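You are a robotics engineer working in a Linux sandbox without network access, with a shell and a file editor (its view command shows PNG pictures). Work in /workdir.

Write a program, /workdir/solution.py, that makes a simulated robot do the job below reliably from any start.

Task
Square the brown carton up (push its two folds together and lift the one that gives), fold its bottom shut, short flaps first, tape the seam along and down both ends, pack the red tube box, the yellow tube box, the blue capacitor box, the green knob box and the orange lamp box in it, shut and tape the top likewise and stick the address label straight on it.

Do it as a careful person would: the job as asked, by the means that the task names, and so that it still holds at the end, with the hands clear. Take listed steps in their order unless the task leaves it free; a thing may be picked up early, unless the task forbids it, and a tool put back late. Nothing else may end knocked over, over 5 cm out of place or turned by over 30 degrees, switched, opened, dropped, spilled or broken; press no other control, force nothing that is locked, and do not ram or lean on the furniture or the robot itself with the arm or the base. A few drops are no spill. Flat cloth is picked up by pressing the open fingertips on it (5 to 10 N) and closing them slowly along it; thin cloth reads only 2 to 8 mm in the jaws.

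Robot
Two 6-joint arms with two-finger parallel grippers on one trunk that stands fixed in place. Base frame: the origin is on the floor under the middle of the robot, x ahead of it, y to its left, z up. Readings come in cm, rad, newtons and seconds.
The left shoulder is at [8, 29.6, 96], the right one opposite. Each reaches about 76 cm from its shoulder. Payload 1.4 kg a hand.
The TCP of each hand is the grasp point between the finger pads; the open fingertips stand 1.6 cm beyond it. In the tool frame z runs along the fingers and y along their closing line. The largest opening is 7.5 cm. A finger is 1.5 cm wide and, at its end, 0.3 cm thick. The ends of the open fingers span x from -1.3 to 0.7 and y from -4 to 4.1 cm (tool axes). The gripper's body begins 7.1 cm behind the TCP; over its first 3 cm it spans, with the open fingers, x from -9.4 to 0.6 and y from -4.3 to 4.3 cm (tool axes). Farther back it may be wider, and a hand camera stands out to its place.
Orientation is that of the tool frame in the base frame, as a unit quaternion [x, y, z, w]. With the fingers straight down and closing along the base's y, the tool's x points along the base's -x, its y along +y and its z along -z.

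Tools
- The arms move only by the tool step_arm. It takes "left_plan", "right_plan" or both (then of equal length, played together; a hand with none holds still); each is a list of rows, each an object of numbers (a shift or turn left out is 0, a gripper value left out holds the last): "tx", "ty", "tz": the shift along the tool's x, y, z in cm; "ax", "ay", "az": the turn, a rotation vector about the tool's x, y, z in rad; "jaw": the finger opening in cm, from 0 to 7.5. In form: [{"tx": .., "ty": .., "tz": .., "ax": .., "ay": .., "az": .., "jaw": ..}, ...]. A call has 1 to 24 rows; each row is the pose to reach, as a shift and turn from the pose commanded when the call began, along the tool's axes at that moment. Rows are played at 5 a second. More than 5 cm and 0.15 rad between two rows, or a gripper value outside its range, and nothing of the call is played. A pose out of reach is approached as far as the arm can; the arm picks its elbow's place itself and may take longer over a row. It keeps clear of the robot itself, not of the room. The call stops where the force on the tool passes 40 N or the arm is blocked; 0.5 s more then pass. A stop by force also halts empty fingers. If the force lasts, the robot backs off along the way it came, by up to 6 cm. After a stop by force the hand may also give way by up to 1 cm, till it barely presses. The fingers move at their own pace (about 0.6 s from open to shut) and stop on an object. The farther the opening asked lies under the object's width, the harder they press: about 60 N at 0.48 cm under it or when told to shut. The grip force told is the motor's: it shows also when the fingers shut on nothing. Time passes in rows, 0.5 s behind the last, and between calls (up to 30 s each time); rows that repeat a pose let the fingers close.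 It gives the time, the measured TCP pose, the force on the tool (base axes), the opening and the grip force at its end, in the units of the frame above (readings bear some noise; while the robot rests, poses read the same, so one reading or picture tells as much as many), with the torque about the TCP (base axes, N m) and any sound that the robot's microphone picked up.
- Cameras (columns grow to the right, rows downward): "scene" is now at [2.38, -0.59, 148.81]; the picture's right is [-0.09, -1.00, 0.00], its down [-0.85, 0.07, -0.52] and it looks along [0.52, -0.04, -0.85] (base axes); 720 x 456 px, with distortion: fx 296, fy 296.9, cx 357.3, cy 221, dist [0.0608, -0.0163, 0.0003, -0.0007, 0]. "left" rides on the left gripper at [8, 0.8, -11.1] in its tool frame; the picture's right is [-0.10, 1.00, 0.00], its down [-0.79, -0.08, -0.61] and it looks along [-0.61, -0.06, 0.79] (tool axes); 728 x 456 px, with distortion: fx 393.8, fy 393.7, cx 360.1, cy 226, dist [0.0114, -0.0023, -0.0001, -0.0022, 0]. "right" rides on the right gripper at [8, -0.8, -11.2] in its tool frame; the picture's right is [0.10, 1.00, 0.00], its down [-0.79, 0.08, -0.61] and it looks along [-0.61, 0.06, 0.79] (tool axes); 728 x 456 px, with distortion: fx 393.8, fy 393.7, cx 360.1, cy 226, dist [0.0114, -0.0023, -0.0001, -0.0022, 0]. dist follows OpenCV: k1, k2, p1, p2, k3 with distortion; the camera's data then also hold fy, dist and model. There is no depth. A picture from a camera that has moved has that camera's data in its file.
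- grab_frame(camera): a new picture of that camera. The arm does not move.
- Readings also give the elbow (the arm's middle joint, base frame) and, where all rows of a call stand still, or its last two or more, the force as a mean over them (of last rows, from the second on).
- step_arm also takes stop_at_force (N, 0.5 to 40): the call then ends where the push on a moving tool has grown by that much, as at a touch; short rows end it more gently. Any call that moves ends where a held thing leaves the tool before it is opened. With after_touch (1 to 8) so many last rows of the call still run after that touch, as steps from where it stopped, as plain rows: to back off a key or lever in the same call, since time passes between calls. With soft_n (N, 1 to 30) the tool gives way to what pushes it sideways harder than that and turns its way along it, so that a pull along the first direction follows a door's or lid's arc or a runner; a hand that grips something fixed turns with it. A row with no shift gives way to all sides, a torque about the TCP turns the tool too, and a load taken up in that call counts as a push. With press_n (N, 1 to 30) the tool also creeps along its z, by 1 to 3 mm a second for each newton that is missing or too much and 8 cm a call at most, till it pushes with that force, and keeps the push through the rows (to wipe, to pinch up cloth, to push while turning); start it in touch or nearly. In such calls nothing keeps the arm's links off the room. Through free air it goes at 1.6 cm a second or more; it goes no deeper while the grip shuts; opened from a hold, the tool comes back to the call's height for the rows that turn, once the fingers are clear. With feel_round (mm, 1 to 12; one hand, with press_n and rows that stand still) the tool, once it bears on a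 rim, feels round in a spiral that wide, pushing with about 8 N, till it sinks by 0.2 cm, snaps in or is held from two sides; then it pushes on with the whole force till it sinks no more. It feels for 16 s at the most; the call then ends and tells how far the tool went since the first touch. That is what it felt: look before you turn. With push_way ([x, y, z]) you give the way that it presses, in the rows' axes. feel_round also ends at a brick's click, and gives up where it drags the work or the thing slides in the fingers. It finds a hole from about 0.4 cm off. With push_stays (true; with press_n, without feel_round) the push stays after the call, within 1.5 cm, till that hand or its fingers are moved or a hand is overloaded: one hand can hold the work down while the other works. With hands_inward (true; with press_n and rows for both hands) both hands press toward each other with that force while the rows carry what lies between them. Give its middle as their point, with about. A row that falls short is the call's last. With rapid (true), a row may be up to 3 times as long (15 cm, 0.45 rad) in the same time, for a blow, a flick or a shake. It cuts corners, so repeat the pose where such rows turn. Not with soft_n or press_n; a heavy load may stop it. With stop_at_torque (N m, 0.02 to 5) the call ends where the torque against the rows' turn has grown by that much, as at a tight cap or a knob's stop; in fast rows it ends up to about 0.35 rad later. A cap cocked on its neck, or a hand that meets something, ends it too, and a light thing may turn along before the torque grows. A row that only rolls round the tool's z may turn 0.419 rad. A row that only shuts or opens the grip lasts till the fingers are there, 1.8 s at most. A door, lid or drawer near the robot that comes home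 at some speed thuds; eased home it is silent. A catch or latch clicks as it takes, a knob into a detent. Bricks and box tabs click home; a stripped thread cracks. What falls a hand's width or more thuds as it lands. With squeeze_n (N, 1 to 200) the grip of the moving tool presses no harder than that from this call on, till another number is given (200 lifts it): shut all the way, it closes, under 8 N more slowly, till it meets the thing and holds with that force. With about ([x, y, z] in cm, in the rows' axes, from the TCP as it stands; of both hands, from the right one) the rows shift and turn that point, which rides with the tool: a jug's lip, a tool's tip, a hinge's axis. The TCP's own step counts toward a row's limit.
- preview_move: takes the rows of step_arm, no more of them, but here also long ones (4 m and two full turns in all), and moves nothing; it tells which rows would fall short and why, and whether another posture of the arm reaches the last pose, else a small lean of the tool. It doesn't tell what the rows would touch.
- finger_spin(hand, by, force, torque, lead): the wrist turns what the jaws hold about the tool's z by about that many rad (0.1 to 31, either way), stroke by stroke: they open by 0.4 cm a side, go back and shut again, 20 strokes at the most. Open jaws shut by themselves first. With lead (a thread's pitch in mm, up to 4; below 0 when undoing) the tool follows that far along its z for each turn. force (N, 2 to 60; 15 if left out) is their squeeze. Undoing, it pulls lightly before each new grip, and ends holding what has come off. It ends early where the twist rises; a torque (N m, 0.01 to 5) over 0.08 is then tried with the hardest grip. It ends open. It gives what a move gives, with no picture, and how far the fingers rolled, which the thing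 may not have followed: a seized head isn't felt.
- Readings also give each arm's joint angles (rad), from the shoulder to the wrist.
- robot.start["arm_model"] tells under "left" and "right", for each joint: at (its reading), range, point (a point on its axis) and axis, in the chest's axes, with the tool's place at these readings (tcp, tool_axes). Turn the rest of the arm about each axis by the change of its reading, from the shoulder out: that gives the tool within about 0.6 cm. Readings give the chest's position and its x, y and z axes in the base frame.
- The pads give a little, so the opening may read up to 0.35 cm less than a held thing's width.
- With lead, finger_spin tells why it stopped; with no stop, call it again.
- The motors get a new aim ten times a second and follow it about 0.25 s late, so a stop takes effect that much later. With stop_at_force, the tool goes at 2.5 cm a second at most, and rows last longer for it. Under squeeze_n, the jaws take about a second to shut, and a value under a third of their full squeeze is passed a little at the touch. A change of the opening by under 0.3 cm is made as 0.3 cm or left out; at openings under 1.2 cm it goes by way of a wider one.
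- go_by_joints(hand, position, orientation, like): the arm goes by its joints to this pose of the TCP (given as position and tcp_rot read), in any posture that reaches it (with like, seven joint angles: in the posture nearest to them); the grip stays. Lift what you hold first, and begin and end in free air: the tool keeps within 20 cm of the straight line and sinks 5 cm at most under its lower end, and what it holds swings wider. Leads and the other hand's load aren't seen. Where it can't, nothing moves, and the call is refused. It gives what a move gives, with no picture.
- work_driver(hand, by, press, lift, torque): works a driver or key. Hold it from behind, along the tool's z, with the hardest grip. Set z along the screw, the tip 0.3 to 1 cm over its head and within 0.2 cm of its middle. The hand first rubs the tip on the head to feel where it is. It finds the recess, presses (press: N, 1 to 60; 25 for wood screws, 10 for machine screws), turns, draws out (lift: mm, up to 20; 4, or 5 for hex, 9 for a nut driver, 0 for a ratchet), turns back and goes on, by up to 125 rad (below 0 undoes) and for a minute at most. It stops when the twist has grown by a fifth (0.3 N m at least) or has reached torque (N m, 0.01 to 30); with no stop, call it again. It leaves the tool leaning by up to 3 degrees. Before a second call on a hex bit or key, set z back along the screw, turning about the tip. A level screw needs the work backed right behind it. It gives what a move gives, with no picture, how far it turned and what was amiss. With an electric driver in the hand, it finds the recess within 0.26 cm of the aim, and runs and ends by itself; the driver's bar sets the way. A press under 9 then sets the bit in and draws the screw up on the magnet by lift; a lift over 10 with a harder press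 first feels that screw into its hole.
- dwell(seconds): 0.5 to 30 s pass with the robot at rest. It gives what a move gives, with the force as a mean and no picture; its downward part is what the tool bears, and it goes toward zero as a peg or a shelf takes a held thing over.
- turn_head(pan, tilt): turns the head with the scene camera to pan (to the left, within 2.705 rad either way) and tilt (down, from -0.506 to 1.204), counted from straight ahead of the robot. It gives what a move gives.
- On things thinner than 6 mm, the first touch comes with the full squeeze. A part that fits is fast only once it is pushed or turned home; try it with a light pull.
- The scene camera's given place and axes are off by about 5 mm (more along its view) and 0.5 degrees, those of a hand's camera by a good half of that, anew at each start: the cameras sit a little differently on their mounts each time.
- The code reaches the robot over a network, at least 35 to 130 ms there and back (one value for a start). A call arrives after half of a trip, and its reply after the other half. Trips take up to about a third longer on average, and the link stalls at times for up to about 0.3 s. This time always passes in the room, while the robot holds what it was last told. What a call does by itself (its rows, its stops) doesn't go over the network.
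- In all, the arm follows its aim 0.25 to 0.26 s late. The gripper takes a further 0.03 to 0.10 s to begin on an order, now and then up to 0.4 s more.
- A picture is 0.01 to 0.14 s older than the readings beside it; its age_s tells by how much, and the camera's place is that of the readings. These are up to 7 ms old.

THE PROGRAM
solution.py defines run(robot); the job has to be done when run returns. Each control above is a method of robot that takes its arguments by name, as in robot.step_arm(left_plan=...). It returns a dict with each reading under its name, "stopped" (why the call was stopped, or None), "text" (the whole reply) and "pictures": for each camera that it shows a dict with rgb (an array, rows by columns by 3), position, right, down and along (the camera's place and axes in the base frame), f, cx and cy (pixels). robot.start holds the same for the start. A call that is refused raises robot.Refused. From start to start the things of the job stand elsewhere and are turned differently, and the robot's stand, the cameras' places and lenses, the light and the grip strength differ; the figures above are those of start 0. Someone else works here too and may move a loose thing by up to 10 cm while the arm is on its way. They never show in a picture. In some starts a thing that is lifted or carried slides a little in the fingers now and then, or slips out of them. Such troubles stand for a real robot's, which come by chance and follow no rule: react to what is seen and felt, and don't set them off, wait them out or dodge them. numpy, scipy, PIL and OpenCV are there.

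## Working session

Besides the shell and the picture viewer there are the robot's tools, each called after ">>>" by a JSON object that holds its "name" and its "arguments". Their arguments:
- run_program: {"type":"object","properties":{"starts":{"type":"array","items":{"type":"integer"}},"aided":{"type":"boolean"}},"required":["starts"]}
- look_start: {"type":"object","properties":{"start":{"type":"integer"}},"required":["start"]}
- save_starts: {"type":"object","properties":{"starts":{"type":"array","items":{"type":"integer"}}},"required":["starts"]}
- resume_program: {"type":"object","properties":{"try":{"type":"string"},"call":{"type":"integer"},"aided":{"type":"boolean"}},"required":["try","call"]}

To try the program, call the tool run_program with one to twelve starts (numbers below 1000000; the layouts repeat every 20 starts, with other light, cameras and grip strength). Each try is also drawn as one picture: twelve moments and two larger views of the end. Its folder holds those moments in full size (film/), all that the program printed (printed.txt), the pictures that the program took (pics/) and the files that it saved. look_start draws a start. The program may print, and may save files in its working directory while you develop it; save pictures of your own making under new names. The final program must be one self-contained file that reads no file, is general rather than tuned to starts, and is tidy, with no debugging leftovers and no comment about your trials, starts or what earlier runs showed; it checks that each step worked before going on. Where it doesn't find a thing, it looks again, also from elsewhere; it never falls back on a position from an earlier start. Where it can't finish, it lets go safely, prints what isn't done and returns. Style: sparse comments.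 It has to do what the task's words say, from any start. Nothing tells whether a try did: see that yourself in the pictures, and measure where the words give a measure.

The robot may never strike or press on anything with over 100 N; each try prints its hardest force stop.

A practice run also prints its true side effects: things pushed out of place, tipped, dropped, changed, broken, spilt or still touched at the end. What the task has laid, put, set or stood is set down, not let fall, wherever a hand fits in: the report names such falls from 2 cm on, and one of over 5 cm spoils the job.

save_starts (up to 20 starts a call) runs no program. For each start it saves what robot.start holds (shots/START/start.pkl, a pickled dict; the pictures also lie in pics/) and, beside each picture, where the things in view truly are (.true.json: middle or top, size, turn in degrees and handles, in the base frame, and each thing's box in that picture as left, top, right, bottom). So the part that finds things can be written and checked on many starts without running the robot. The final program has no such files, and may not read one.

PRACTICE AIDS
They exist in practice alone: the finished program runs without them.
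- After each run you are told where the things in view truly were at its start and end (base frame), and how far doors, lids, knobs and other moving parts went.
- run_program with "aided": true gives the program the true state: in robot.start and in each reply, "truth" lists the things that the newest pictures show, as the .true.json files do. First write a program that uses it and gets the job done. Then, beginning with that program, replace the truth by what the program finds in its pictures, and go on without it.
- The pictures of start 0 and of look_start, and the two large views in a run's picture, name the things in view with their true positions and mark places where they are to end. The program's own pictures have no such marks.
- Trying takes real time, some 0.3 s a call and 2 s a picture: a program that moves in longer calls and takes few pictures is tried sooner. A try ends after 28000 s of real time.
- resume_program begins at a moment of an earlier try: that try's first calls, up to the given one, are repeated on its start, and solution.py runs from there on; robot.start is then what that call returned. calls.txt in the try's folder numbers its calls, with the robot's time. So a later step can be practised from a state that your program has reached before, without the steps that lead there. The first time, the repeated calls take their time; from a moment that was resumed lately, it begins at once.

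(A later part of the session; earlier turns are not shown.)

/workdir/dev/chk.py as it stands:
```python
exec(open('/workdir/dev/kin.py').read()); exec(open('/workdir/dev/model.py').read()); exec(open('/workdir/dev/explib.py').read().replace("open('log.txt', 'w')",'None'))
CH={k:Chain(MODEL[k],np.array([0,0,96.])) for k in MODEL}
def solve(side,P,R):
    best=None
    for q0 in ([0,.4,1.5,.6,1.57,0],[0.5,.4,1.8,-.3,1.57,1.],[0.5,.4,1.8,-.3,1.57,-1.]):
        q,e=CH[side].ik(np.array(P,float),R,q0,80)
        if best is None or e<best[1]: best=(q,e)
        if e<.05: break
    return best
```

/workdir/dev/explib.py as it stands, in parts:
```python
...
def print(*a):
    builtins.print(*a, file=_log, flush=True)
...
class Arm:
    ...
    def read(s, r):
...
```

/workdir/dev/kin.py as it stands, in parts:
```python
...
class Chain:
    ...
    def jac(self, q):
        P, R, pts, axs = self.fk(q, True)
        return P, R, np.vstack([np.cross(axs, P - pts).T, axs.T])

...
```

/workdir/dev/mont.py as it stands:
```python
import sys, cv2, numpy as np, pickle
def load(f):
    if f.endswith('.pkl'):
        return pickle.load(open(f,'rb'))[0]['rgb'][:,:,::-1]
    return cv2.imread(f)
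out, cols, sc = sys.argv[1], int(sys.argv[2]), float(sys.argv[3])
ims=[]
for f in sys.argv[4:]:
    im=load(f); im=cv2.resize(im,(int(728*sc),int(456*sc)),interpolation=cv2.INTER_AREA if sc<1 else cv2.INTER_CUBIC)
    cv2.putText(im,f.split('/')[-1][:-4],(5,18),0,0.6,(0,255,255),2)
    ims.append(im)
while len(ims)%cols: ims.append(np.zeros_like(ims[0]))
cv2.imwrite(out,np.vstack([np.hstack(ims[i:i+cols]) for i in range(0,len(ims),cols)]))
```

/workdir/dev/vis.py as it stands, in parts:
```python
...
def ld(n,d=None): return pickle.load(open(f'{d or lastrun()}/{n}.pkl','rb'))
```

>>> {"name": "run_program", "arguments": {"starts": [10,30,50]}}

```text
start 10: the program ran to its end; ended at 165 s after 113 calls; force stops 0; side effects: none; picture: runs/009_start10/film.png
truly, at the start (base frame, cm): brown carton middle [49.0, -0.7, 74.2], turned -90.0 degrees; red tube box middle [36.5, 17.1, 76.0], turned -71.0 degrees; brown carton inside top [44.5, -0.7, 82.8], turned -90.0 degrees; yellow tube box middle [49.8, 18.7, 76.0], turned -156.0 degrees; blue capacitor box middle [56.7, 34.2, 75.5], turned 75.0 degrees; green knob box middle [59.4, 24.4, 75.6], turned -100.0 degrees; orange lamp box middle [38.5, -36.7, 75.5], turned -170.0 degrees; address label middle [68.5, 20.8, 81.5], turned -90.0 degrees; brown carton back bottom flap middle [39.6, -17.7, 75.2], turned to 0.0 degrees (shut 90.0, open 0.0); brown carton front bottom flap middle [39.6, -0.7, 74.2], turned to 0.0 degrees (shut 90.0, open 0.0); brown carton left bottom flap middle [40.0, 2.8, 74.9], turned to 0.0 degrees (shut 90.0, open 0.0); brown carton back wall middle [49.0, -17.7, 75.2], turned to 178.0 degrees (shut 90.0, open 0.0); brown carton left wall middle [49.0,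 2.8, 74.9], turned to 2.0 degrees (shut 90.0, open 0.0); brown carton back top flap middle [58.4, -17.7, 75.2], turned to 0.0 degrees (shut 90.0, open 0.0); brown carton left top flap middle [58.0, 2.8, 74.9], turned to 0.0 degrees (shut 90.0, open 0.0); brown carton front top flap middle [58.4, -0.7, 74.2], turned to 0.0 degrees (shut 90.0, open 0.0)
truly, at the end (base frame, cm): brown carton middle [49.0, -0.7, 74.2], turned -90.0 degrees; red tube box middle [35.7, 18.4, 76.0], turned -76.0 degrees; brown carton inside top [44.5, -0.7, 82.8], turned -90.0 degrees; yellow tube box middle [49.8, 18.7, 76.0], turned -156.0 degrees; blue capacitor box middle [56.7, 34.2, 75.5], turned 75.0 degrees; green knob box middle [59.4, 24.4, 75.6], turned -100.0 degrees; orange lamp box middle [38.5, -36.7, 75.5], turned -170.0 degrees; address label middle [68.5, 20.8, 81.5], turned -90.0 degrees; brown carton back bottom flap middle [39.6, -17.7, 75.2], turned to 0.0 degrees (shut 90.0, open 0.0); brown carton back wall middle [49.0, -17.7, 75.2], turned to 178.0 degrees (shut 90.0, open 0.0); red tape gun middle [53.4, -43.3, 76.9], turned 10.0 degrees; brown carton back top flap middle [58.4, -17.7, 75.2], turned to 0.0 degrees (shut 90.0, open 0.0); brown carton left bottom flap middle [40.0, 2.8, 74.9], turned to 0.0 degrees (shut 90.0, open 0.0); brown carton left wall middle [49.0, 2.8, 74.9], turned to 2.0 degrees (shut 90.0, open 0.0); brown carton front bottom flap middle [39.6, -0.7, 74.2], turned to 0.0 degrees (shut 90.0, open 0.0); roll of packing paper middle [74.0, 38.8, 89.0], turned -90.0 degrees
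truly, parts that move: brown carton back bottom flap turns from 90 (shut) to 0 (open) degrees: 0 at the start, 0 to 0 on the way, 0 at the end; brown carton front bottom flap turns from 90 (shut) to 0 (open) degrees: 0 at the start, 0 to 0 on the way, 0 at the end; brown carton left bottom flap turns from 90 (shut) to 0 (open) degrees: 0 at the start, 0 to 0 on the way, 0 at the end; brown carton back wall turns from 90 (shut) to 0 (open) degrees: 178 at the start, 178 to 178 on the way, 178 at the end; brown carton left wall turns from 90 (shut) to 0 (open) degrees: 2 at the start, 2 to 2 on the way, 2 at the end; brown carton back top flap turns from 90 (shut) to 0 (open) degrees: 0 at the start, 0 to 0 on the way, 0 at the end; brown carton left top flap turns from 90 (shut) to 0 (open) degrees: 0 at the start, 0 to 0 on the way, 0 at the end; brown carton front top flap turns from 90 (shut) to 0 (open) degrees: 0 at the start, 0 to 0 on the way, 0 at the end

start 30: the program ran to its end; ended at 170 s after 113 calls; force stops 0; side effects: none; picture: runs/009_start30/film.png
truly, at the start (base frame, cm): brown carton middle [49.0, -0.7, 74.2], turned -90.0 degrees; red tube box middle [36.5, 17.1, 76.0], turned -71.0 degrees; brown carton inside top [44.5, -0.7, 82.8], turned -90.0 degrees; yellow tube box middle [49.8, 18.7, 76.0], turned -156.0 degrees; blue capacitor box middle [56.7, 34.2, 75.5], turned 75.0 degrees; green knob box middle [59.4, 24.4, 75.6], turned -100.0 degrees; orange lamp box middle [38.5, -36.7, 75.5], turned -170.0 degrees; address label middle [68.5, 20.8, 81.5], turned -90.0 degrees; brown carton front bottom flap middle [39.6, -0.7, 74.2], turned to 0.0 degrees (shut 90.0, open 0.0); brown carton left bottom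 flap middle [40.0, 2.8, 74.9], turned to 0.0 degrees (shut 90.0, open 0.0); brown carton back bottom flap middle [39.6, -17.7, 75.2], turned to 0.0 degrees (shut 90.0, open 0.0); brown carton left wall middle [49.0, 2.8, 74.9], turned to 2.0 degrees (shut 90.0, open 0.0); brown carton back wall middle [49.0, -17.7, 75.2], turned to 178.0 degrees (shut 90.0, open 0.0); brown carton left top flap middle [58.0, 2.8, 74.9], turned to 0.0 degrees (shut 90.0, open 0.0); brown carton front top flap middle [58.4, -0.7, 74.2], turned to 0.0 degrees (shut 90.0, open 0.0); brown carton back top flap middle [58.4, -17.7, 75.2], turned to 0.0 degrees (shut 90.0, open 0.0)
truly, at the end (base frame, cm): brown carton middle [49.0, -0.7, 74.2], turned -90.0 degrees; red tube box middle [35.7, 18.5, 76.0], turned -77.0 degrees; brown carton inside top [44.5, -0.7, 82.8], turned -90.0 degrees; yellow tube box middle [49.8, 18.7, 76.0], turned -156.0 degrees; blue capacitor box middle [56.7, 34.2, 75.5], turned 75.0 degrees; green knob box middle [59.4, 24.4, 75.6], turned -100.0 degrees; orange lamp box middle [38.5, -36.7, 75.5], turned -170.0 degrees; address label middle [68.5, 20.8, 81.5], turned -90.0 degrees; brown carton back bottom flap middle [39.6, -17.7, 75.2], turned to 0.0 degrees (shut 90.0, open 0.0); brown carton back wall middle [49.0, -17.7, 75.2], turned to 178.0 degrees (shut 90.0, open 0.0); red tape gun middle [53.4, -43.3, 76.9], turned 10.0 degrees; brown carton back top flap middle [58.4, -17.7, 75.2], turned to 0.0 degrees (shut 90.0, open 0.0); brown carton left bottom flap middle [40.0, 2.8, 74.9], turned to 0.0 degrees (shut 90.0, open 0.0); brown carton left wall middle [49.0, 2.8, 74.9], turned to 2.0 degrees (shut 90.0, open 0.0); brown carton front bottom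 flap middle [39.6, -0.7, 74.2], turned to 0.0 degrees (shut 90.0, open 0.0); roll of packing paper middle [74.0, 38.8, 89.0], turned -90.0 degrees
truly, parts that move: brown carton front bottom flap turns from 90 (shut) to 0 (open) degrees: 0 at the start, 0 to 0 on the way, 0 at the end; brown carton left bottom flap turns from 90 (shut) to 0 (open) degrees: 0 at the start, 0 to 0 on the way, 0 at the end; brown carton back bottom flap turns from 90 (shut) to 0 (open) degrees: 0 at the start, 0 to 0 on the way, 0 at the end; brown carton left wall turns from 90 (shut) to 0 (open) degrees: 2 at the start, 2 to 2 on the way, 2 at the end; brown carton back wall turns from 90 (shut) to 0 (open) degrees: 178 at the start, 178 to 178 on the way, 178 at the end; brown carton left top flap turns from 90 (shut) to 0 (open) degrees: 0 at the start, 0 to 0 on the way, 0 at the end; brown carton front top flap turns from 90 (shut) to 0 (open) degrees: 0 at the start, 0 to 0 on the way, 0 at the end; brown carton back top flap turns from 90 (shut) to 0 (open) degrees: 0 at the start, 0 to 0 on the way, 0 at the end

start 50: the program ran to its end; ended at 165 s after 113 calls; force stops 0; side effects: none; picture: runs/009_start50/film.png
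truly, at the start (base frame, cm): brown carton middle [49.0, -0.7, 74.2], turned -90.0 degrees; red tube box middle [36.5, 17.1, 76.0], turned -71.0 degrees; brown carton inside top [44.5, -0.7, 82.8], turned -90.0 degrees; yellow tube box middle [49.8, 18.7, 76.0], turned -156.0 degrees; blue capacitor box middle [56.7, 34.2, 75.5], turned 75.0 degrees; green knob box middle [59.4, 24.4, 75.6], turned -100.0 degrees; orange lamp box middle [38.5, -36.7, 75.5], turned -170.0 degrees; address label middle [68.5, 20.8, 81.5], turned -90.0 degrees; brown carton back bottom flap middle [39.6, -17.7, 75.2], turned to 0.0 degrees (shut 90.0, open 0.0); brown carton front bottom flap middle [39.6, -0.7, 74.2], turned to 0.0 degrees (shut 90.0, open 0.0); brown carton left bottom flap middle [40.0, 2.8, 74.9], turned to 0.0 degrees (shut 90.0, open 0.0); brown carton back wall middle [49.0, -17.7, 75.2], turned to 178.0 degrees (shut 90.0, open 0.0); brown carton left wall middle [49.0, 2.8, 74.9], turned to 2.0 degrees (shut 90.0, open 0.0); brown carton back top flap middle [58.4, -17.7, 75.2], turned to 0.0 degrees (shut 90.0, open 0.0); brown carton front top flap middle [58.4, -0.7, 74.2], turned to 0.0 degrees (shut 90.0, open 0.0); brown carton left top flap middle [58.0, 2.8, 74.9], turned to 0.0 degrees (shut 90.0, open 0.0)
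truly, at the end (base frame, cm): brown carton middle [49.0, -0.7, 74.2], turned -90.0 degrees; red tube box middle [35.7, 18.4, 76.0], turned -77.0 degrees; brown carton inside top [44.5, -0.7, 82.8], turned -90.0 degrees; yellow tube box middle [49.8, 18.7, 76.0], turned -156.0 degrees; blue capacitor box middle [56.7, 34.2, 75.5], turned 75.0 degrees; green knob box middle [59.4, 24.4, 75.6], turned -100.0 degrees; orange lamp box middle [38.5, -36.7, 75.5], turned -170.0 degrees; address label middle [68.5, 20.8, 81.5], turned -90.0 degrees; brown carton back bottom flap middle [39.6, -17.7, 75.2], turned to 0.0 degrees (shut 90.0, open 0.0); brown carton back wall middle [49.0, -17.7, 75.2], turned to 178.0 degrees (shut 90.0, open 0.0); red tape gun middle [53.4, -43.3, 76.9], turned 10.0 degrees; brown carton back top flap middle [58.4, -17.7, 75.2], turned to 0.0 degrees (shut 90.0, open 0.0); brown carton left bottom flap middle [40.0, 2.8, 74.9], turned to 0.0 degrees (shut 90.0, open 0.0); brown carton left wall middle [49.0, 2.8, 74.9], turned to 2.0 degrees (shut 90.0, open 0.0); brown carton front bottom flap middle [39.6, -0.7, 74.2], turned to 0.0 degrees (shut 90.0, open 0.0); roll of packing paper middle [74.0, 38.8, 89.0], turned -90.0 degrees
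truly, parts that move: brown carton back bottom flap turns from 90 (shut) to 0 (open) degrees: 0 at the start, 0 to 0 on the way, 0 at the end; brown carton front bottom flap turns from 90 (shut) to 0 (open) degrees: 0 at the start, 0 to 0 on the way, 0 at the end; brown carton left bottom flap turns from 90 (shut) to 0 (open) degrees: 0 at the start, 0 to 0 on the way, 0 at the end; brown carton back wall turns from 90 (shut) to 0 (open) degrees: 178 at the start, 178 to 178 on the way, 178 at the end; brown carton left wall turns from 90 (shut) to 0 (open) degrees: 2 at the start, 2 to 2 on the way, 2 at the end; brown carton back top flap turns from 90 (shut) to 0 (open) degrees: 0 at the start, 0 to 0 on the way, 0 at the end; brown carton front top flap turns from 90 (shut) to 0 (open) degrees: 0 at the start, 0 to 0 on the way, 0 at the end; brown carton left top flap turns from 90 (shut) to 0 (open) degrees: 0 at the start, 0 to 0 on the way, 0 at the end
```

```bash
cd /workdir; ls runs; D=$(ls -d runs/* | tail -1); python3 dev/mont.py tmp/a.png 4 0.5 $(ls $D/pics/*left.png | sed -n '2~3p' | head -6) $(ls $D/pics/*right.png | sed -n '2~4p' | head -6)
```

```text
002_start12
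003_start0
004_start0
005_start0
006_start14
007_start14
008_start14
009_start10
009_start30
009_start50
```

View /workdir/tmp/a.png

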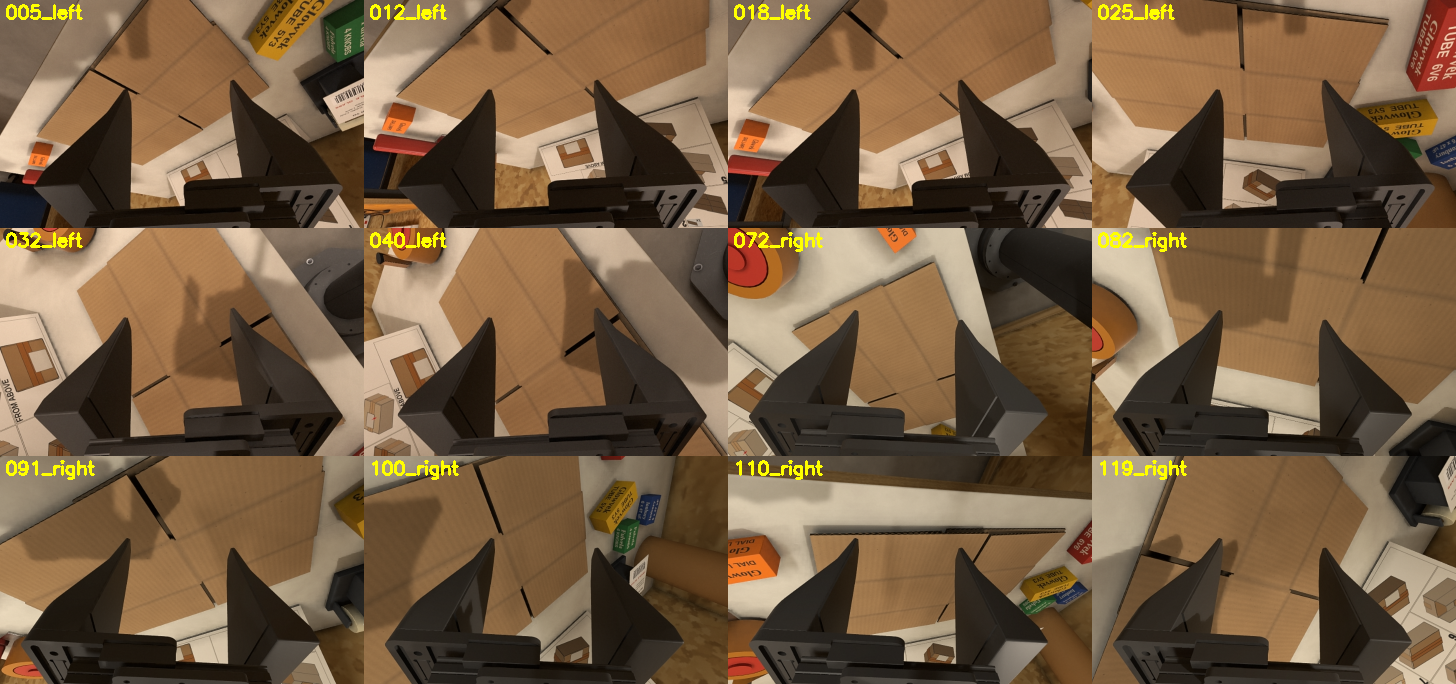

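```bash
cd /workdir; cat > dev/fit1.py <<'EOF'
exec(open('/workdir/dev/vis.py').read())
import sys
for d in sorted(glob.glob('/workdir/runs/009*')):
    rec=ld('rec',d)[:-1]
    for side in ('left','right'):
        rr=[r for r in rec if r[0]==side]
        qc=np.array([r[1] for r in rr]); q=np.array([r[2] for r in rr])
        dq=np.degrees(qc-q)[1:]; mv=np.degrees(np.diff(qc,axis=0)); s=np.sign(mv)
        tau=[]
        for r in rr[1:]:
            J=CH[side].jac(r[2])[2]; tau.append(J[:3].T@r[5]/100+J[3:].T@r[6])
        tau=np.array(tau)
        out=[]
        for j in range(6):
            m=np.abs(mv[:,j])>4
            A=np.c_[s[m,j],np.ones(m.sum())]; c=np.linalg.lstsq(A,dq[m,j],rcond=None)[0]
            k=np.polyfit(np.radians(dq[:,j]),-tau[:,j],1)
            out.append('%.2f%+.2f(%.2f) k%.0f%+.2f'%(c[0],c[1],np.std(A@c-dq[m,j]),k[0],k[1]))
        print(d[-2:],side[0],' | '.join(out))
EOF
python3 - <<'EOF'
s=open('/workdir/dev/chk.py').read()
s+="\nprint=builtins.print\n" if 'print=builtins' not in s else ''
open('/workdir/dev/chk.py','w').write(s)
EOF
python3 dev/fit1.py
```

```text
10 l 0.40+0.03(0.12) k54+0.16 | 1.40-0.18(0.24) k-5-0.51 | 1.01-0.19(0.22) k126-0.26 | 1.20+0.07(0.27) k-31-0.73 | 1.27-0.15(0.37) k1-0.12 | 1.37+0.08(0.29) k5-0.01
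10 r 0.34+0.01(0.14) k35+0.31 | 1.38-0.12(0.33) k-14+0.07 | 1.07-0.29(0.26) k105+0.16 | 1.17+0.04(0.32) k-37-0.17 | 1.27-0.08(0.34) k3-0.02 | 1.12+0.01(0.33) k5-0.08
30 l 0.39+0.04(0.08) k58+0.10 | 1.39-0.16(0.24) k-12-0.35 | 1.12-0.18(0.18) k127-0.33 | 1.23-0.17(0.33) k-32-0.75 | 1.29-0.03(0.39) k-3-0.10 | 1.34+0.07(0.23) k6-0.03
30 r 0.36+0.01(0.15) k41+0.33 | 1.37-0.10(0.34) k-13-0.06 | 1.00-0.28(0.28) k113+0.08 | 1.13+0.12(0.28) k-34-0.15 | 1.31-0.05(0.33) k2-0.04 | 1.09-0.02(0.32) k5-0.07
50 l 0.43+0.01(0.11) k55+0.18 | 1.42-0.11(0.31) k-9-0.44 | 1.06-0.22(0.23) k123-0.20 | 1.26+0.05(0.31) k-24-0.68 | 1.30-0.16(0.39) k0-0.12 | 1.36+0.04(0.23) k6-0.02
50 r 0.41-0.02(0.12) k29+0.32 | 1.38-0.14(0.25) k-13+0.04 | 0.98-0.21(0.23) k126+0.11 | 1.13-0.02(0.24) k-38-0.15 | 1.32-0.15(0.36) k2-0.02 | 1.11-0.02(0.29) k6-0.08
```

```bash
cd /workdir; ls dev runs; cat dev/kin.py
```

```text
dev:
chk.py
e1.py
e2.py
e3.py
e4.py
e5.py
e6.py
e7.py
explib.py
fit1.py
kin.py
mk.sh
model.py
mont.py
vis.py

runs:
002_start12
003_start0
004_start0
005_start0
006_start14
007_start14
008_start14
009_start10
009_start30
009_start50
import numpy as np
from scipy.spatial.transform import Rotation as Rot


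def unit(v):
    v = np.asarray(v, float)
    return v / np.linalg.norm(v)


def rot(axis, angle):
    x, y, z = unit(axis)
    k = np.array([[0, -z, y], [z, 0, -x], [-y, x, 0]])
    return np.eye(3) + np.sin(angle) * k + (1 - np.cos(angle)) * k @ k


def rotvec(R):
    return Rot.from_matrix(R).as_rotvec()


def frame(z, y=None, x=None):
    z = unit(z)
    if y is not None:
        y = unit(np.asarray(y, float) - z * np.dot(y, z))
        x = np.cross(y, z)
    else:
        x = unit(np.asarray(x, float) - z * np.dot(x, z))
        y = np.cross(z, x)
    return np.column_stack([x, y, z])


class Chain:
    USED = [0, 1, 3, 4, 5, 6]

    def __init__(self, model, chest):
        u = self.USED
        self.at = np.array(model['at'])[u]
        self.lim = np.array(model['range'])[u]
        self.point = np.array(model['point'])[u] + chest
        self.axis = np.array([unit(model['axis'][i]) for i in u])
        self.tcp = np.array(model['tcp']) + chest
        a, _, b = np.linalg.svd(np.array(model['tool_axes']).T)
        self.R0 = a @ b

    def fk(self, q, full=False):
        R, t = np.eye(3), np.zeros(3)
        pts, axs = [], []
        for i in range(6):
            p = R @ self.point[i] + t
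            a = R @ self.axis[i]
            pts.append(p)
            axs.append(a)
            Q = rot(a, q[i] - self.at[i])
            R, t = Q @ R, Q @ (t - p) + p
        P, R = R @ self.tcp + t, R @ self.R0
        return (P, R, np.array(pts), np.array(axs)) if full else (P, R)

    def jac(self, q):
        P, R, pts, axs = self.fk(q, True)
        return P, R, np.vstack([np.cross(axs, P - pts).T, axs.T])

    def ik(self, P, R, q0, iters=40):
        q = np.array(q0, float)
        w = np.array([1, 1, 1, 20, 20, 20.])
        for _ in range(iters):
            p, r, J = self.jac(q)
            e = np.r_[P - p, rotvec(R @ r.T)] * w
            if np.linalg.norm(e) < 0.01:
                break
            J = J * w[:, None]
            d = J.T @ np.linalg.solve(J @ J.T + 2.0 * np.eye(6), e)
            d *= min(1, 0.4 / np.abs(d).max())
            q = np.clip(q + d, self.lim[:, 0], self.lim[:, 1])
        p, r = self.fk(q)
        return q, np.linalg.norm(np.r_[P - p, 20 * rotvec(R @ r.T)])
```

```bash
cd /workdir; cat dev/explib.py; cat dev/model.py | head -20; cat dev/vis.py; cat dev/mont.py; cat dev/chk.py; cat dev/mk.sh
```

```text
import pickle, builtins
_log = open('log.txt', 'w')
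def print(*a):
    builtins.print(*a, file=_log, flush=True)
np.set_printoptions(precision=2, suppress=True, linewidth=160)
DOWN = np.array([[-1., 0, 0], [0, 1, 0], [0, 0, -1]])
X, Y, Z = np.eye(3)


class Arm:
    def __init__(s, bot, side):
        s.bot, s.side = bot, side
        st = bot.robot.start
        s.chain = Chain(MODEL[side], np.array([0, 0, 96.]))
        s.read(st)
        s.P, s.R = s.p.copy(), s.r.copy()

    def read(s, r):
        k = s.side + '_'
        s.p = np.array(r[k + 'position'])
        s.r = Rot.from_quat(r[k + 'tcp_rot']).as_matrix()
        s.f = np.array(r[k + 'contact_force'])
        s.m = np.array(r[k + 'moment'])
        s.w = r[k + 'grip_width']
        s.gf = r[k + 'finger_force']
        s.q = np.array(r[k + 'joint angles'])[Chain.USED]

    def show(s):
        return f'{s.side[0].upper()} tip{(s.p + 1.6 * s.r[:, 2]).round(1)} e{(s.p - s.P).round(1)} f{s.f.round(0)} w{s.w:.1f}'


def line(P0, R0, P1, R1, dp=3.0, da=0.12, n=None):
    v = rotvec(R1 @ R0.T)
    n = n or int(max(1, np.ceil(np.linalg.norm(P1 - P0) / dp), np.ceil(np.linalg.norm(v) / da)))
    return [(P0 + (P1 - P0) * k / n, Rot.from_rotvec(v * k / n).as_matrix() @ R0) for k in range(1, n + 1)]


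class Bot:
    def __init__(s, robot):
        s.robot = robot
        s.L, s.R = Arm(s, 'left'), Arm(s, 'right')
        s.n = 0
        s.log = []

    def take(s, r):
        s.n += 1
        s.last = r
        if 'left_position' in r:
            s.L.read(r), s.R.read(r)
        return r

    def play(s, plans, jaw={}, **kw):
        n = max(len(p) for p in plans.values())
        for i in range(0, n, 24):
            args = {}
            for a, path in plans.items():
                path = (list(path) + [path[-1]] * n)[i:min(n, i + 24)]
                rows = []
                for P, R in path:
                    t, v = a.R.T @ (P - a.P), rotvec(a.R.T @ R)
                    row = dict(zip(('tx', 'ty', 'tz', 'ax', 'ay', 'az'), map(float, np.r_[t, v])))
                    if a in jaw:
                        row['jaw'] = jaw[a]
                    rows.append(row)
                args[a.side + '_plan'] = rows
                a.P, a.R = path[-1]
            r = s.take(s.robot.step_arm(**args, **kw))
            if r['stopped']:
                print('STOPPED', r['stopped'])
                for a in plans:
                    a.P, a.R = a.p.copy(), a.r.copy()
                break
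        return r

    def move(s, a, P=None, R=None, jaw=None, dp=3.0, da=0.12, **kw):
        P = a.P if P is None else np.array(P, float)
        R = a.R if R is None else R
        r = s.play({a: line(a.P, a.R, P, R, dp, da)}, {} if jaw is None else {a: jaw}, **kw)
        s.note(a)
        return r

    def note(s, a):
        qc, e = a.chain.ik(a.P, a.R, a.q)
        s.log.append((a.side, qc, a.q.copy(), a.f.copy(), a.m.copy(), e))
        print(s.n, a.show(), 'dq', np.degrees(qc - a.q).round(1), 'UNREACH %.1f' % e if e > 0.1 else '')

    def settle(s, a, P, R, n=1, **kw):
        qd, _ = a.chain.ik(np.array(P, float), R, a.q)
        for _ in range(n):
            qc, _ = a.chain.ik(a.P, a.R, a.q)
            s.move(a, *a.chain.fk(np.clip(qc + qd - a.q, *a.chain.lim.T)), **kw)
            print('   left', a.p - P, np.degrees(rotvec(a.r @ R.T)))

    def jmove(s, a, q, dq=0.1, **kw):
        q0, _ = a.chain.ik(a.P, a.R, a.q)
        n = int(np.ceil(np.abs(q - q0).sum() / dq / 1.4)) + 1
        n = max(n, int(np.ceil(np.abs(q - q0).max() / 0.07)))
        s.play({a: [a.chain.fk(q0 + (q - q0) * k / n) for k in range(1, n + 1)]}, **kw)
        s.note(a)

    def reach(s, a, P, R, **kw):
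        q, e = a.chain.ik(np.array(P, float), R, a.q, 80)
        if e > 0.1:
            print('cannot reach', P, e, q)
        s.jmove(a, q, **kw)

    def jgo(s, a, P, R, q=None):
        kw = {} if q is None else dict(like=[float(v) for v in np.insert(q, 2, 0)])
        r = s.take(s.robot.go_by_joints(hand=a.side, position=[float(v) for v in P], orientation=[float(v) for v in Rot.from_matrix(R).as_quat()], **kw))
        a.P, a.R = np.array(P, float), R
        print(s.n, a.show(), r['stopped'])
        return r

    def pic(s, cam, name=None):
        r = s.take(s.robot.grab_frame(camera=cam))
        p = r['pictures'][cam]
        if name:
            pickle.dump((p, r.get('truth'), {a.side: (a.p, a.r, a.q, a.w) for a in (s.L, s.R)}), open(name + '.pkl', 'wb'))
        return p

    def truth(s, r=None):
        t = (r or s.last).get('truth')
        if isinstance(t, dict):
            t = t['things']
        return {x['name']: x for x in t}


def cam_pose(side, target, along, dist, right):
    g = 1 if side == 'right' else -1
    along = unit(along)
    right = unit(np.array(right) - along * np.dot(right, along))
    C = np.column_stack([right, np.cross(along, right), along])
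    T = np.column_stack([unit([0.1 * g, 1, 0]), unit([-.79, .08 * g, -.61]), unit([-.61, .06 * g, .79])])
    a, _, b = np.linalg.svd(C @ T.T)
    R = a @ b
    return np.array(target) - along * dist - R @ np.array([8, -.8 * g, -11.2]), R


def rz(d): return rot(Z, np.radians(d))
def ry(d): return rot(Y, np.radians(d))
def rx(d): return rot(X, np.radians(d))


def angles(b):
    t = b.truth()
    c = t.get('brown carton')
    s = ' '.join('%s=%.1f' % (''.join(w[0] for w in n.split()[2:]), x['now']) for n, x in sorted(t.items()) if 'now' in x)
    print('   CARTON', c and (c['centre'], c['yaw'], c['tilt']), s)


def tip(P, R):
    return np.array(P, float) - 1.6 * R[:, 2], R
MODEL = {'left': {'at': [0.19443, 0.25691, 0.0, 1.62804, 1.25158, 1.57516, 0.18692], 'range': [[-2.58309, 3.01942], [-1.53589, 2.05949], [0.0, 0.0], [0.03491, 3.05433], [-1.53589, 1.53589], [0.03491, 3.10669], [-2.05949, 2.05949]], 'point': [[6.0, 30.0, -4.09], [7.96, 29.61, 0.0], [7.96, 29.61, 0.0], [14.54, 28.31, 25.53], [39.23, 23.45, 23.67], [43.14, 22.69, 16.29], [39.28, 23.46, 12.74]], 'axis': [[0.0, 0.0, -1.0], [0.1933, 0.9811, 0.0], [0.0, 0.0, 0.0], [0.1933, 0.9811, 0.0], [0.1933, 0.9811, 0.0], [0.9811, -0.1933, 0.005], [-0.0057, -0.0033, 1.0]], 'slides': [False, False, False, False, False, False, False], 'tcp': [34.96, 23.54, -0.39], 'tool_axes': [[-1.0, 0.0076, -0.0057], [0.0076, 1.0, 0.0034], [0.0057, 0.0033, -1.0]]}, 'right': {'at': [-0.48031, 0.10472, 0.0, 1.82108, 1.23028, 1.57917, -0.46583], 'range': [[-2.58309, 3.01942], [-1.53589, 2.05949], [0.0, 0.0], [0.03491, 3.05433], [-1.53589, 1.53589], [0.03491, 3.10669], [-2.05949, 2.05949]], 'point': [[6.0, -30.0, -4.09], [7.77, -30.92, 0.0], [7.77, -30.92, 0.0], [10.22, -32.2, 26.26], [32.45, -43.78, 23.36], [35.85, -45.55, 15.91], [32.29, -43.73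, 12.44]], 'axis': [[0.0, 0.0, 1.0], [0.4621, 0.8868, 0.0], [0.0, 0.0, 0.0], [0.4621, 0.8868, 0.0], [0.4621, 0.8868, 0.0], [-0.8867, 0.462, 0.0145], [-0.0167, -0.0008, -0.9999]], 'slides': [False, False, False, False, False, False, False], 'tcp': [27.67, -43.68, -0.59], 'tool_axes': [[-0.9998, 0.0144, 0.0167], [0.0144, 0.9999, -0.001], [-0.0167, -0.0008, -0.9999]]}}
exec(open('/workdir/dev/chk.py').read())
import cv2, glob
def proj(p,P):
    P=np.atleast_2d(P)-p['position']
    c=np.stack([P@p['right'],P@p['down'],P@p['along']],1)
    K=np.array([[p['f'],0,p['cx']],[0,p['fy'],p['cy']],[0,0,1]])
    return cv2.projectPoints(c,np.zeros(3),np.zeros(3),K,np.array(p['dist'],float))[0][:,0]
def ray(p,u,v):
    K=np.array([[p['f'],0,p['cx']],[0,p['fy'],p['cy']],[0,0,1]])
    x,y=cv2.undistortPoints(np.array([[[u,v]]],float),K,p['dist'])[0,0]
    return p['right']*x+p['down']*y+p['along']
def hit(p,u,v,z):
    d=ray(p,u,v); return p['position']+d*(z-p['position'][2])/d[2]
def ortho(p,O,A,B,ra,rb,s=20,grid=True,gain=1.0):
    a=np.arange(ra[0],ra[1],1/s); b=np.arange(rb[1],rb[0],-1/s)
    G=np.array(O)+a[None,:,None]*np.array(A)+b[:,None,None]*np.array(B)
    uv=proj(p,G.reshape(-1,3)).reshape(len(b),len(a),2).astype(np.float32)
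    im=cv2.remap(np.ascontiguousarray(p['rgb'][:,:,::-1]),uv[...,0],uv[...,1],cv2.INTER_CUBIC)
    im=(255*(im/255.)**(1/gain)).astype(np.uint8)
    if grid:
        for x in range(int(np.ceil(ra[0]/2)*2),int(ra[1]),2):
            for y in range(int(np.ceil(rb[0]/2)*2),int(rb[1]),2):
                cv2.circle(im,(int((x-ra[0])*s),int((rb[1]-y)*s)),3 if x%10==0 and y%10==0 else 1,(0,0,255) if x==0 and y==0 else (255,255,0),-1)
    return im
def lastrun(): return sorted(glob.glob('/workdir/runs/*'))[-1]
def ld(n,d=None): return pickle.load(open(f'{d or lastrun()}/{n}.pkl','rb'))
import sys, cv2, numpy as np, pickle
def load(f):
    if f.endswith('.pkl'):
        return pickle.load(open(f,'rb'))[0]['rgb'][:,:,::-1]
    return cv2.imread(f)
out, cols, sc = sys.argv[1], int(sys.argv[2]), float(sys.argv[3])
ims=[]
for f in sys.argv[4:]:
    im=load(f); im=cv2.resize(im,(int(728*sc),int(456*sc)),interpolation=cv2.INTER_AREA if sc<1 else cv2.INTER_CUBIC)
    cv2.putText(im,f.split('/')[-1][:-4],(5,18),0,0.6,(0,255,255),2)
    ims.append(im)
while len(ims)%cols: ims.append(np.zeros_like(ims[0]))
cv2.imwrite(out,np.vstack([np.hstack(ims[i:i+cols]) for i in range(0,len(ims),cols)]))
exec(open('/workdir/dev/kin.py').read()); exec(open('/workdir/dev/model.py').read()); exec(open('/workdir/dev/explib.py').read().replace("open('log.txt', 'w')",'None'))
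CH={k:Chain(MODEL[k],np.array([0,0,96.])) for k in MODEL}
def solve(side,P,R):
    best=None
    for q0 in ([0,.4,1.5,.6,1.57,0],[0.5,.4,1.8,-.3,1.57,1.],[0.5,.4,1.8,-.3,1.57,-1.]):
        q,e=CH[side].ik(np.array(P,float),R,q0,80)
        if best is None or e<best[1]: best=(q,e)
        if e<.05: break
    return best

print=builtins.print
#!/bin/bash
cd /workdir/dev; cat kin.py model.py explib.py "$@" > ../solution.py; python3 -m py_compile ../solution.py
```

View /workdir/start0/pics/000_scene.png

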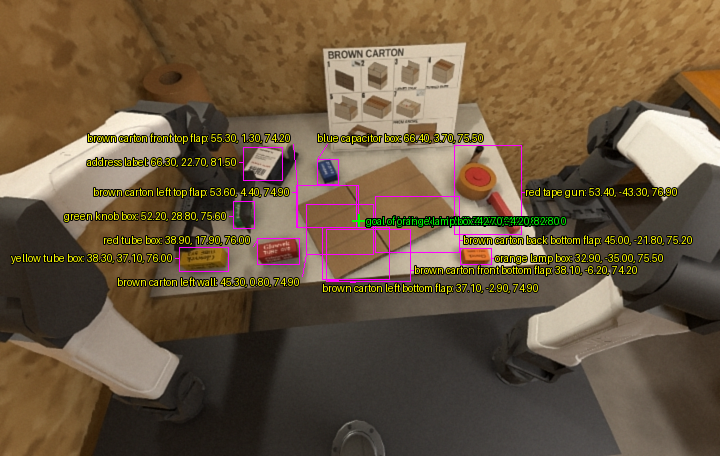

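```bash
cd /workdir; python3 -c "
import json,glob
f=glob.glob('shots/14/pics/*scene*.true.json')[0]
t=json.load(open(f))
t=t['things'] if isinstance(t,dict) else t
for x in t: print({k:v for k,v in x.items() if k not in('box','box_in_picture')})
"; ls runs/008_start14 runs/008_start14/film tmp; cat dev/e6.py; cat dev/e7.py; cat runs/008_start14/printed.txt | tail -30
```

```text
{'name': 'brown carton', 'centre': [44.0, -5.7, 74.2], 'size': [24.0, 10.1, 0.4], 'yaw': -90.0, 'tilt': 0, 'foot_top_z': [74.0, 74.3]}
{'name': 'red tube box', 'centre': [32.7, 13.3, 76.0], 'size': [4.0, 10.0, 4.0], 'yaw': -71.0, 'tilt': 0, 'foot_top_z': [74.0, 78.0]}
{'name': 'brown carton inside', 'top': [39.5, -5.7, 82.8], 'size': [22.8, 15.8], 'yaw': -90.0}
{'name': 'yellow tube box', 'centre': [33.9, 22.8, 76.0], 'size': [4.0, 10.0, 4.0], 'yaw': -108.0, 'tilt': 0, 'foot_top_z': [74.0, 78.0]}
{'name': 'blue capacitor box', 'centre': [54.8, 12.5, 75.5], 'size': [4.5, 7.0, 3.0], 'yaw': -1.0, 'tilt': 0, 'foot_top_z': [74.0, 77.0]}
{'name': 'green knob box', 'centre': [48.7, 29.9, 75.6], 'size': [5.0, 7.0, 3.2], 'yaw': -57.0, 'tilt': 0, 'foot_top_z': [74.0, 77.2]}
{'name': 'orange lamp box', 'centre': [33.5, -41.7, 75.5], 'size': [3.5, 6.5, 3.0], 'yaw': -170.0, 'tilt': 0, 'foot_top_z': [74.0, 77.0]}
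{'name': 'address label', 'centre': [63.5, 15.8, 81.5], 'size': [7.6, 11.4, 0.0], 'yaw': -90.0, 'tilt': 0, 'foot_top_z': [81.4, 81.6]}
{'name': 'brown carton front bottom flap', 'centre': [34.6, -5.7, 74.2], 'handles': [[31.1, -1.8, 74.2]], 'moves': 'turns', 'axis': [0.0, 1.0, 0.0], 'pivot': [38.9, -5.7, 74.2], 'now': 0.0, 'shut_open': [90.0, 0.0]}
{'name': 'brown carton left bottom flap', 'centre': [35.0, -2.2, 74.9], 'handles': [[31.5, -4.9, 75.0]], 'moves': 'turns', 'axis': [0.0, -1.0, 0.03], 'pivot': [39.3, -2.2, 74.9], 'now': 0.0, 'shut_open': [90.0, 0.0]}
{'name': 'brown carton back bottom flap', 'centre': [34.6, -22.7, 75.2], 'handles': [[31.1, -26.6, 75.2]], 'moves': 'turns', 'axis': [0.0, -1.0, 0.0], 'pivot': [38.9, -22.7, 75.2], 'now': 0.0, 'shut_open': [90.0, 0.0]}
{'name': 'brown carton left wall', 'centre': [44.0, -2.2, 74.9], 'moves': 'turns', 'axis': [-1.0, 0.0, 0.0], 'pivot': [44.0, -10.7, 75.0], 'now': 2.0, 'shut_open': [90.0, 0.0]}
{'name': 'brown carton back wall', 'centre': [44.0, -22.7, 75.2], 'moves': 'turns', 'axis': [-1.0, 0.0, 0.0], 'pivot': [44.0, -34.7, 75.0], 'now': 178.0, 'shut_open': [90.0, 0.0]}
{'name': 'brown carton front top flap', 'centre': [53.4, -5.7, 74.2], 'handles': [[56.9, -5.7, 74.2]], 'moves': 'turns', 'axis': [0.0, -1.0, 0.0], 'pivot': [49.1, -5.7, 74.2], 'now': 0.0, 'shut_open': [90.0, 0.0]}
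{'name': 'brown carton left top flap', 'centre': [53.0, -2.2, 74.9], 'handles': [[56.5, -2.2, 74.9]], 'moves': 'turns', 'axis': [0.0, 1.0, -0.03], 'pivot': [48.7, -2.2, 74.9], 'now': 0.0, 'shut_open': [90.0, 0.0]}
{'name': 'brown carton back top flap', 'centre': [53.4, -22.7, 75.2], 'handles': [[56.9, -22.7, 75.2]], 'moves': 'turns', 'axis': [0.0, 1.0, 0.0], 'pivot': [49.1, -22.7, 75.2], 'now': 0.0, 'shut_open': [90.0, 0.0]}
runs/008_start14:
a0.pkl
a1.pkl
a2.pkl
c0.pkl
c1.pkl
calls.txt
film
film.png
log.txt
pics
printed.txt
solution.py

runs/008_start14/film:
00_0s.png
01_5s.png
02_20s.png
03_27s.png
04_32s.png
05_37s.png
06_51s.png
07_58s.png
08_64s.png
09_69s.png
10_77s.png
11_77s.png

tmp:
a.png
b.png
m0.png
m12.png
m18.png
m6.png
def wall(b):
    b.pic('left')
    t = b.truth()
    for n in ('left', 'right'):
        if 'brown carton %s wall' % n in t: return t['brown carton %s wall' % n]['now']
    return 0

def run(robot):
    b = Bot(robot)
    L, R = b.L, b.R
    Q = ry(-25) @ DOWN
    b.reach(R, *tip([46, -38, 84], Q), jaw={R: 0})
    b.move(R, *tip([46, -39, 76], Q))
    b.move(R, *tip([57, -50, 76], Q), dp=1.5)
    b.move(R, *tip([50, -44, 86], Q))
    A, B = np.array([43., 6.3, 74.3]), np.array([43., -17.7, 74.3])
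    C = B + [0, -17, 0.6]
    RL, RR = rx(-45) @ DOWN, rx(55) @ DOWN
    b.reach(L, *tip(A + [0, 1.8, 4], RL), jaw={L: 0})
    b.reach(R, *tip(C + [0, -1.8, 4], RR), jaw={R: 0})
    for a, P, Q in ((L, A + [0, 1.8, 0], RL), (R, C + [0, -1.8, -0.6], RR)):
        b.settle(a, *tip(P + [0, 0, 4], Q))
        b.move(a, a.P - [0, 0, 4.8], dp=1)
    z0 = R.p[2]
    b.move(L, L.P + [0, -2.8, 0.3], dp=0.5)
    b.move(L, L.P + [0, 0, -1], dp=0.5)
    base = R.p.copy()
    for k, h in enumerate((0.3, 0.6, 0.9)):
        b.move(R, base + [0, -0.5, h + 1.5], RR)
        b.settle(R, base + [0, -0.5, h], RR, 3)
        P0 = R.P.copy()
        b.move(R, P0 + [0, 3.0, 0], dp=0.5)
        print('height', R.p[2] - z0)
        for i in range(3):
            qc, _ = R.chain.ik(R.P, R.R, R.q)
            J = R.chain.jac(R.q)[2]
            F = np.array([0, 6., 0])
            tau = J[:3].T @ F / 100 + J[3:].T @ np.cross(1.6 * R.r[:, 2], F) / 100
            b.jmove(R, qc + tau / np.array([80, 80, 80, 10, 10, 10.]), dq=0.02)
            b.note(L)
            w = wall(b)
            print('WALL', w, b.truth().get('brown carton', {}).get('tilt'))
            if w > 5: break
        b.pic('right', 'a%d' % k)
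        if w > 5: break
        b.move(R, P0, RR, dp=0.7)
    b.pic('scene', 'c0'); angles(b)
    b.pic('left', 'c1')
def run(robot):
    b = Bot(robot)
    L, R = b.L, b.R
    rng = np.random.default_rng(1)
    rec = []
    home = np.array([0.0, 0.1, 1.6, 1.2, 1.57, 0])
    for a in (L, R):
        b.jgo(a, *a.chain.fk(home))
    for a in (L, R):
        g = 1 if a is L else -1
        qs = []
        while len(qs) < 26:
            tgt = np.array([49, -9, 75]) + rng.uniform(-1, 1, 3) * [6, 10, 0]
            al = unit([rng.uniform(-0.2, 1.5), rng.uniform(-1.3, 0.6) * g, -1])
            P, Q = cam_pose(a.side, tgt, al, rng.uniform(26, 40), rz(rng.uniform(-100, 100)) @ Y)
            q, e = a.chain.ik(P, Q, home, 60)
            lim = a.chain.lim
            if e < 0.1 and P[2] > 84 and 28 < P[0] < 58 and P[1] * g > -12 and q[2] > 0.7 and np.all(q > lim[:, 0] + 0.15) and np.all(q < lim[:, 1] - 0.15) and abs(q[4] - 1.57) < 1:
                qs.append(q)
        q = home
        while qs:
            i = int(np.argmin([np.abs(x - q).sum() for x in qs]))
            q = qs.pop(i)
            b.jmove(a, q, dq=0.12)
            p = b.pic(a.side)
            rec.append((a.side, q, a.q.copy(), a.p.copy(), a.r.copy(), a.f.copy(), a.m.copy(), p))
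        b.jmove(a, home)
    rec.append(b.pic('scene'))
    pickle.dump(rec, open('rec.pkl', 'wb'))
```

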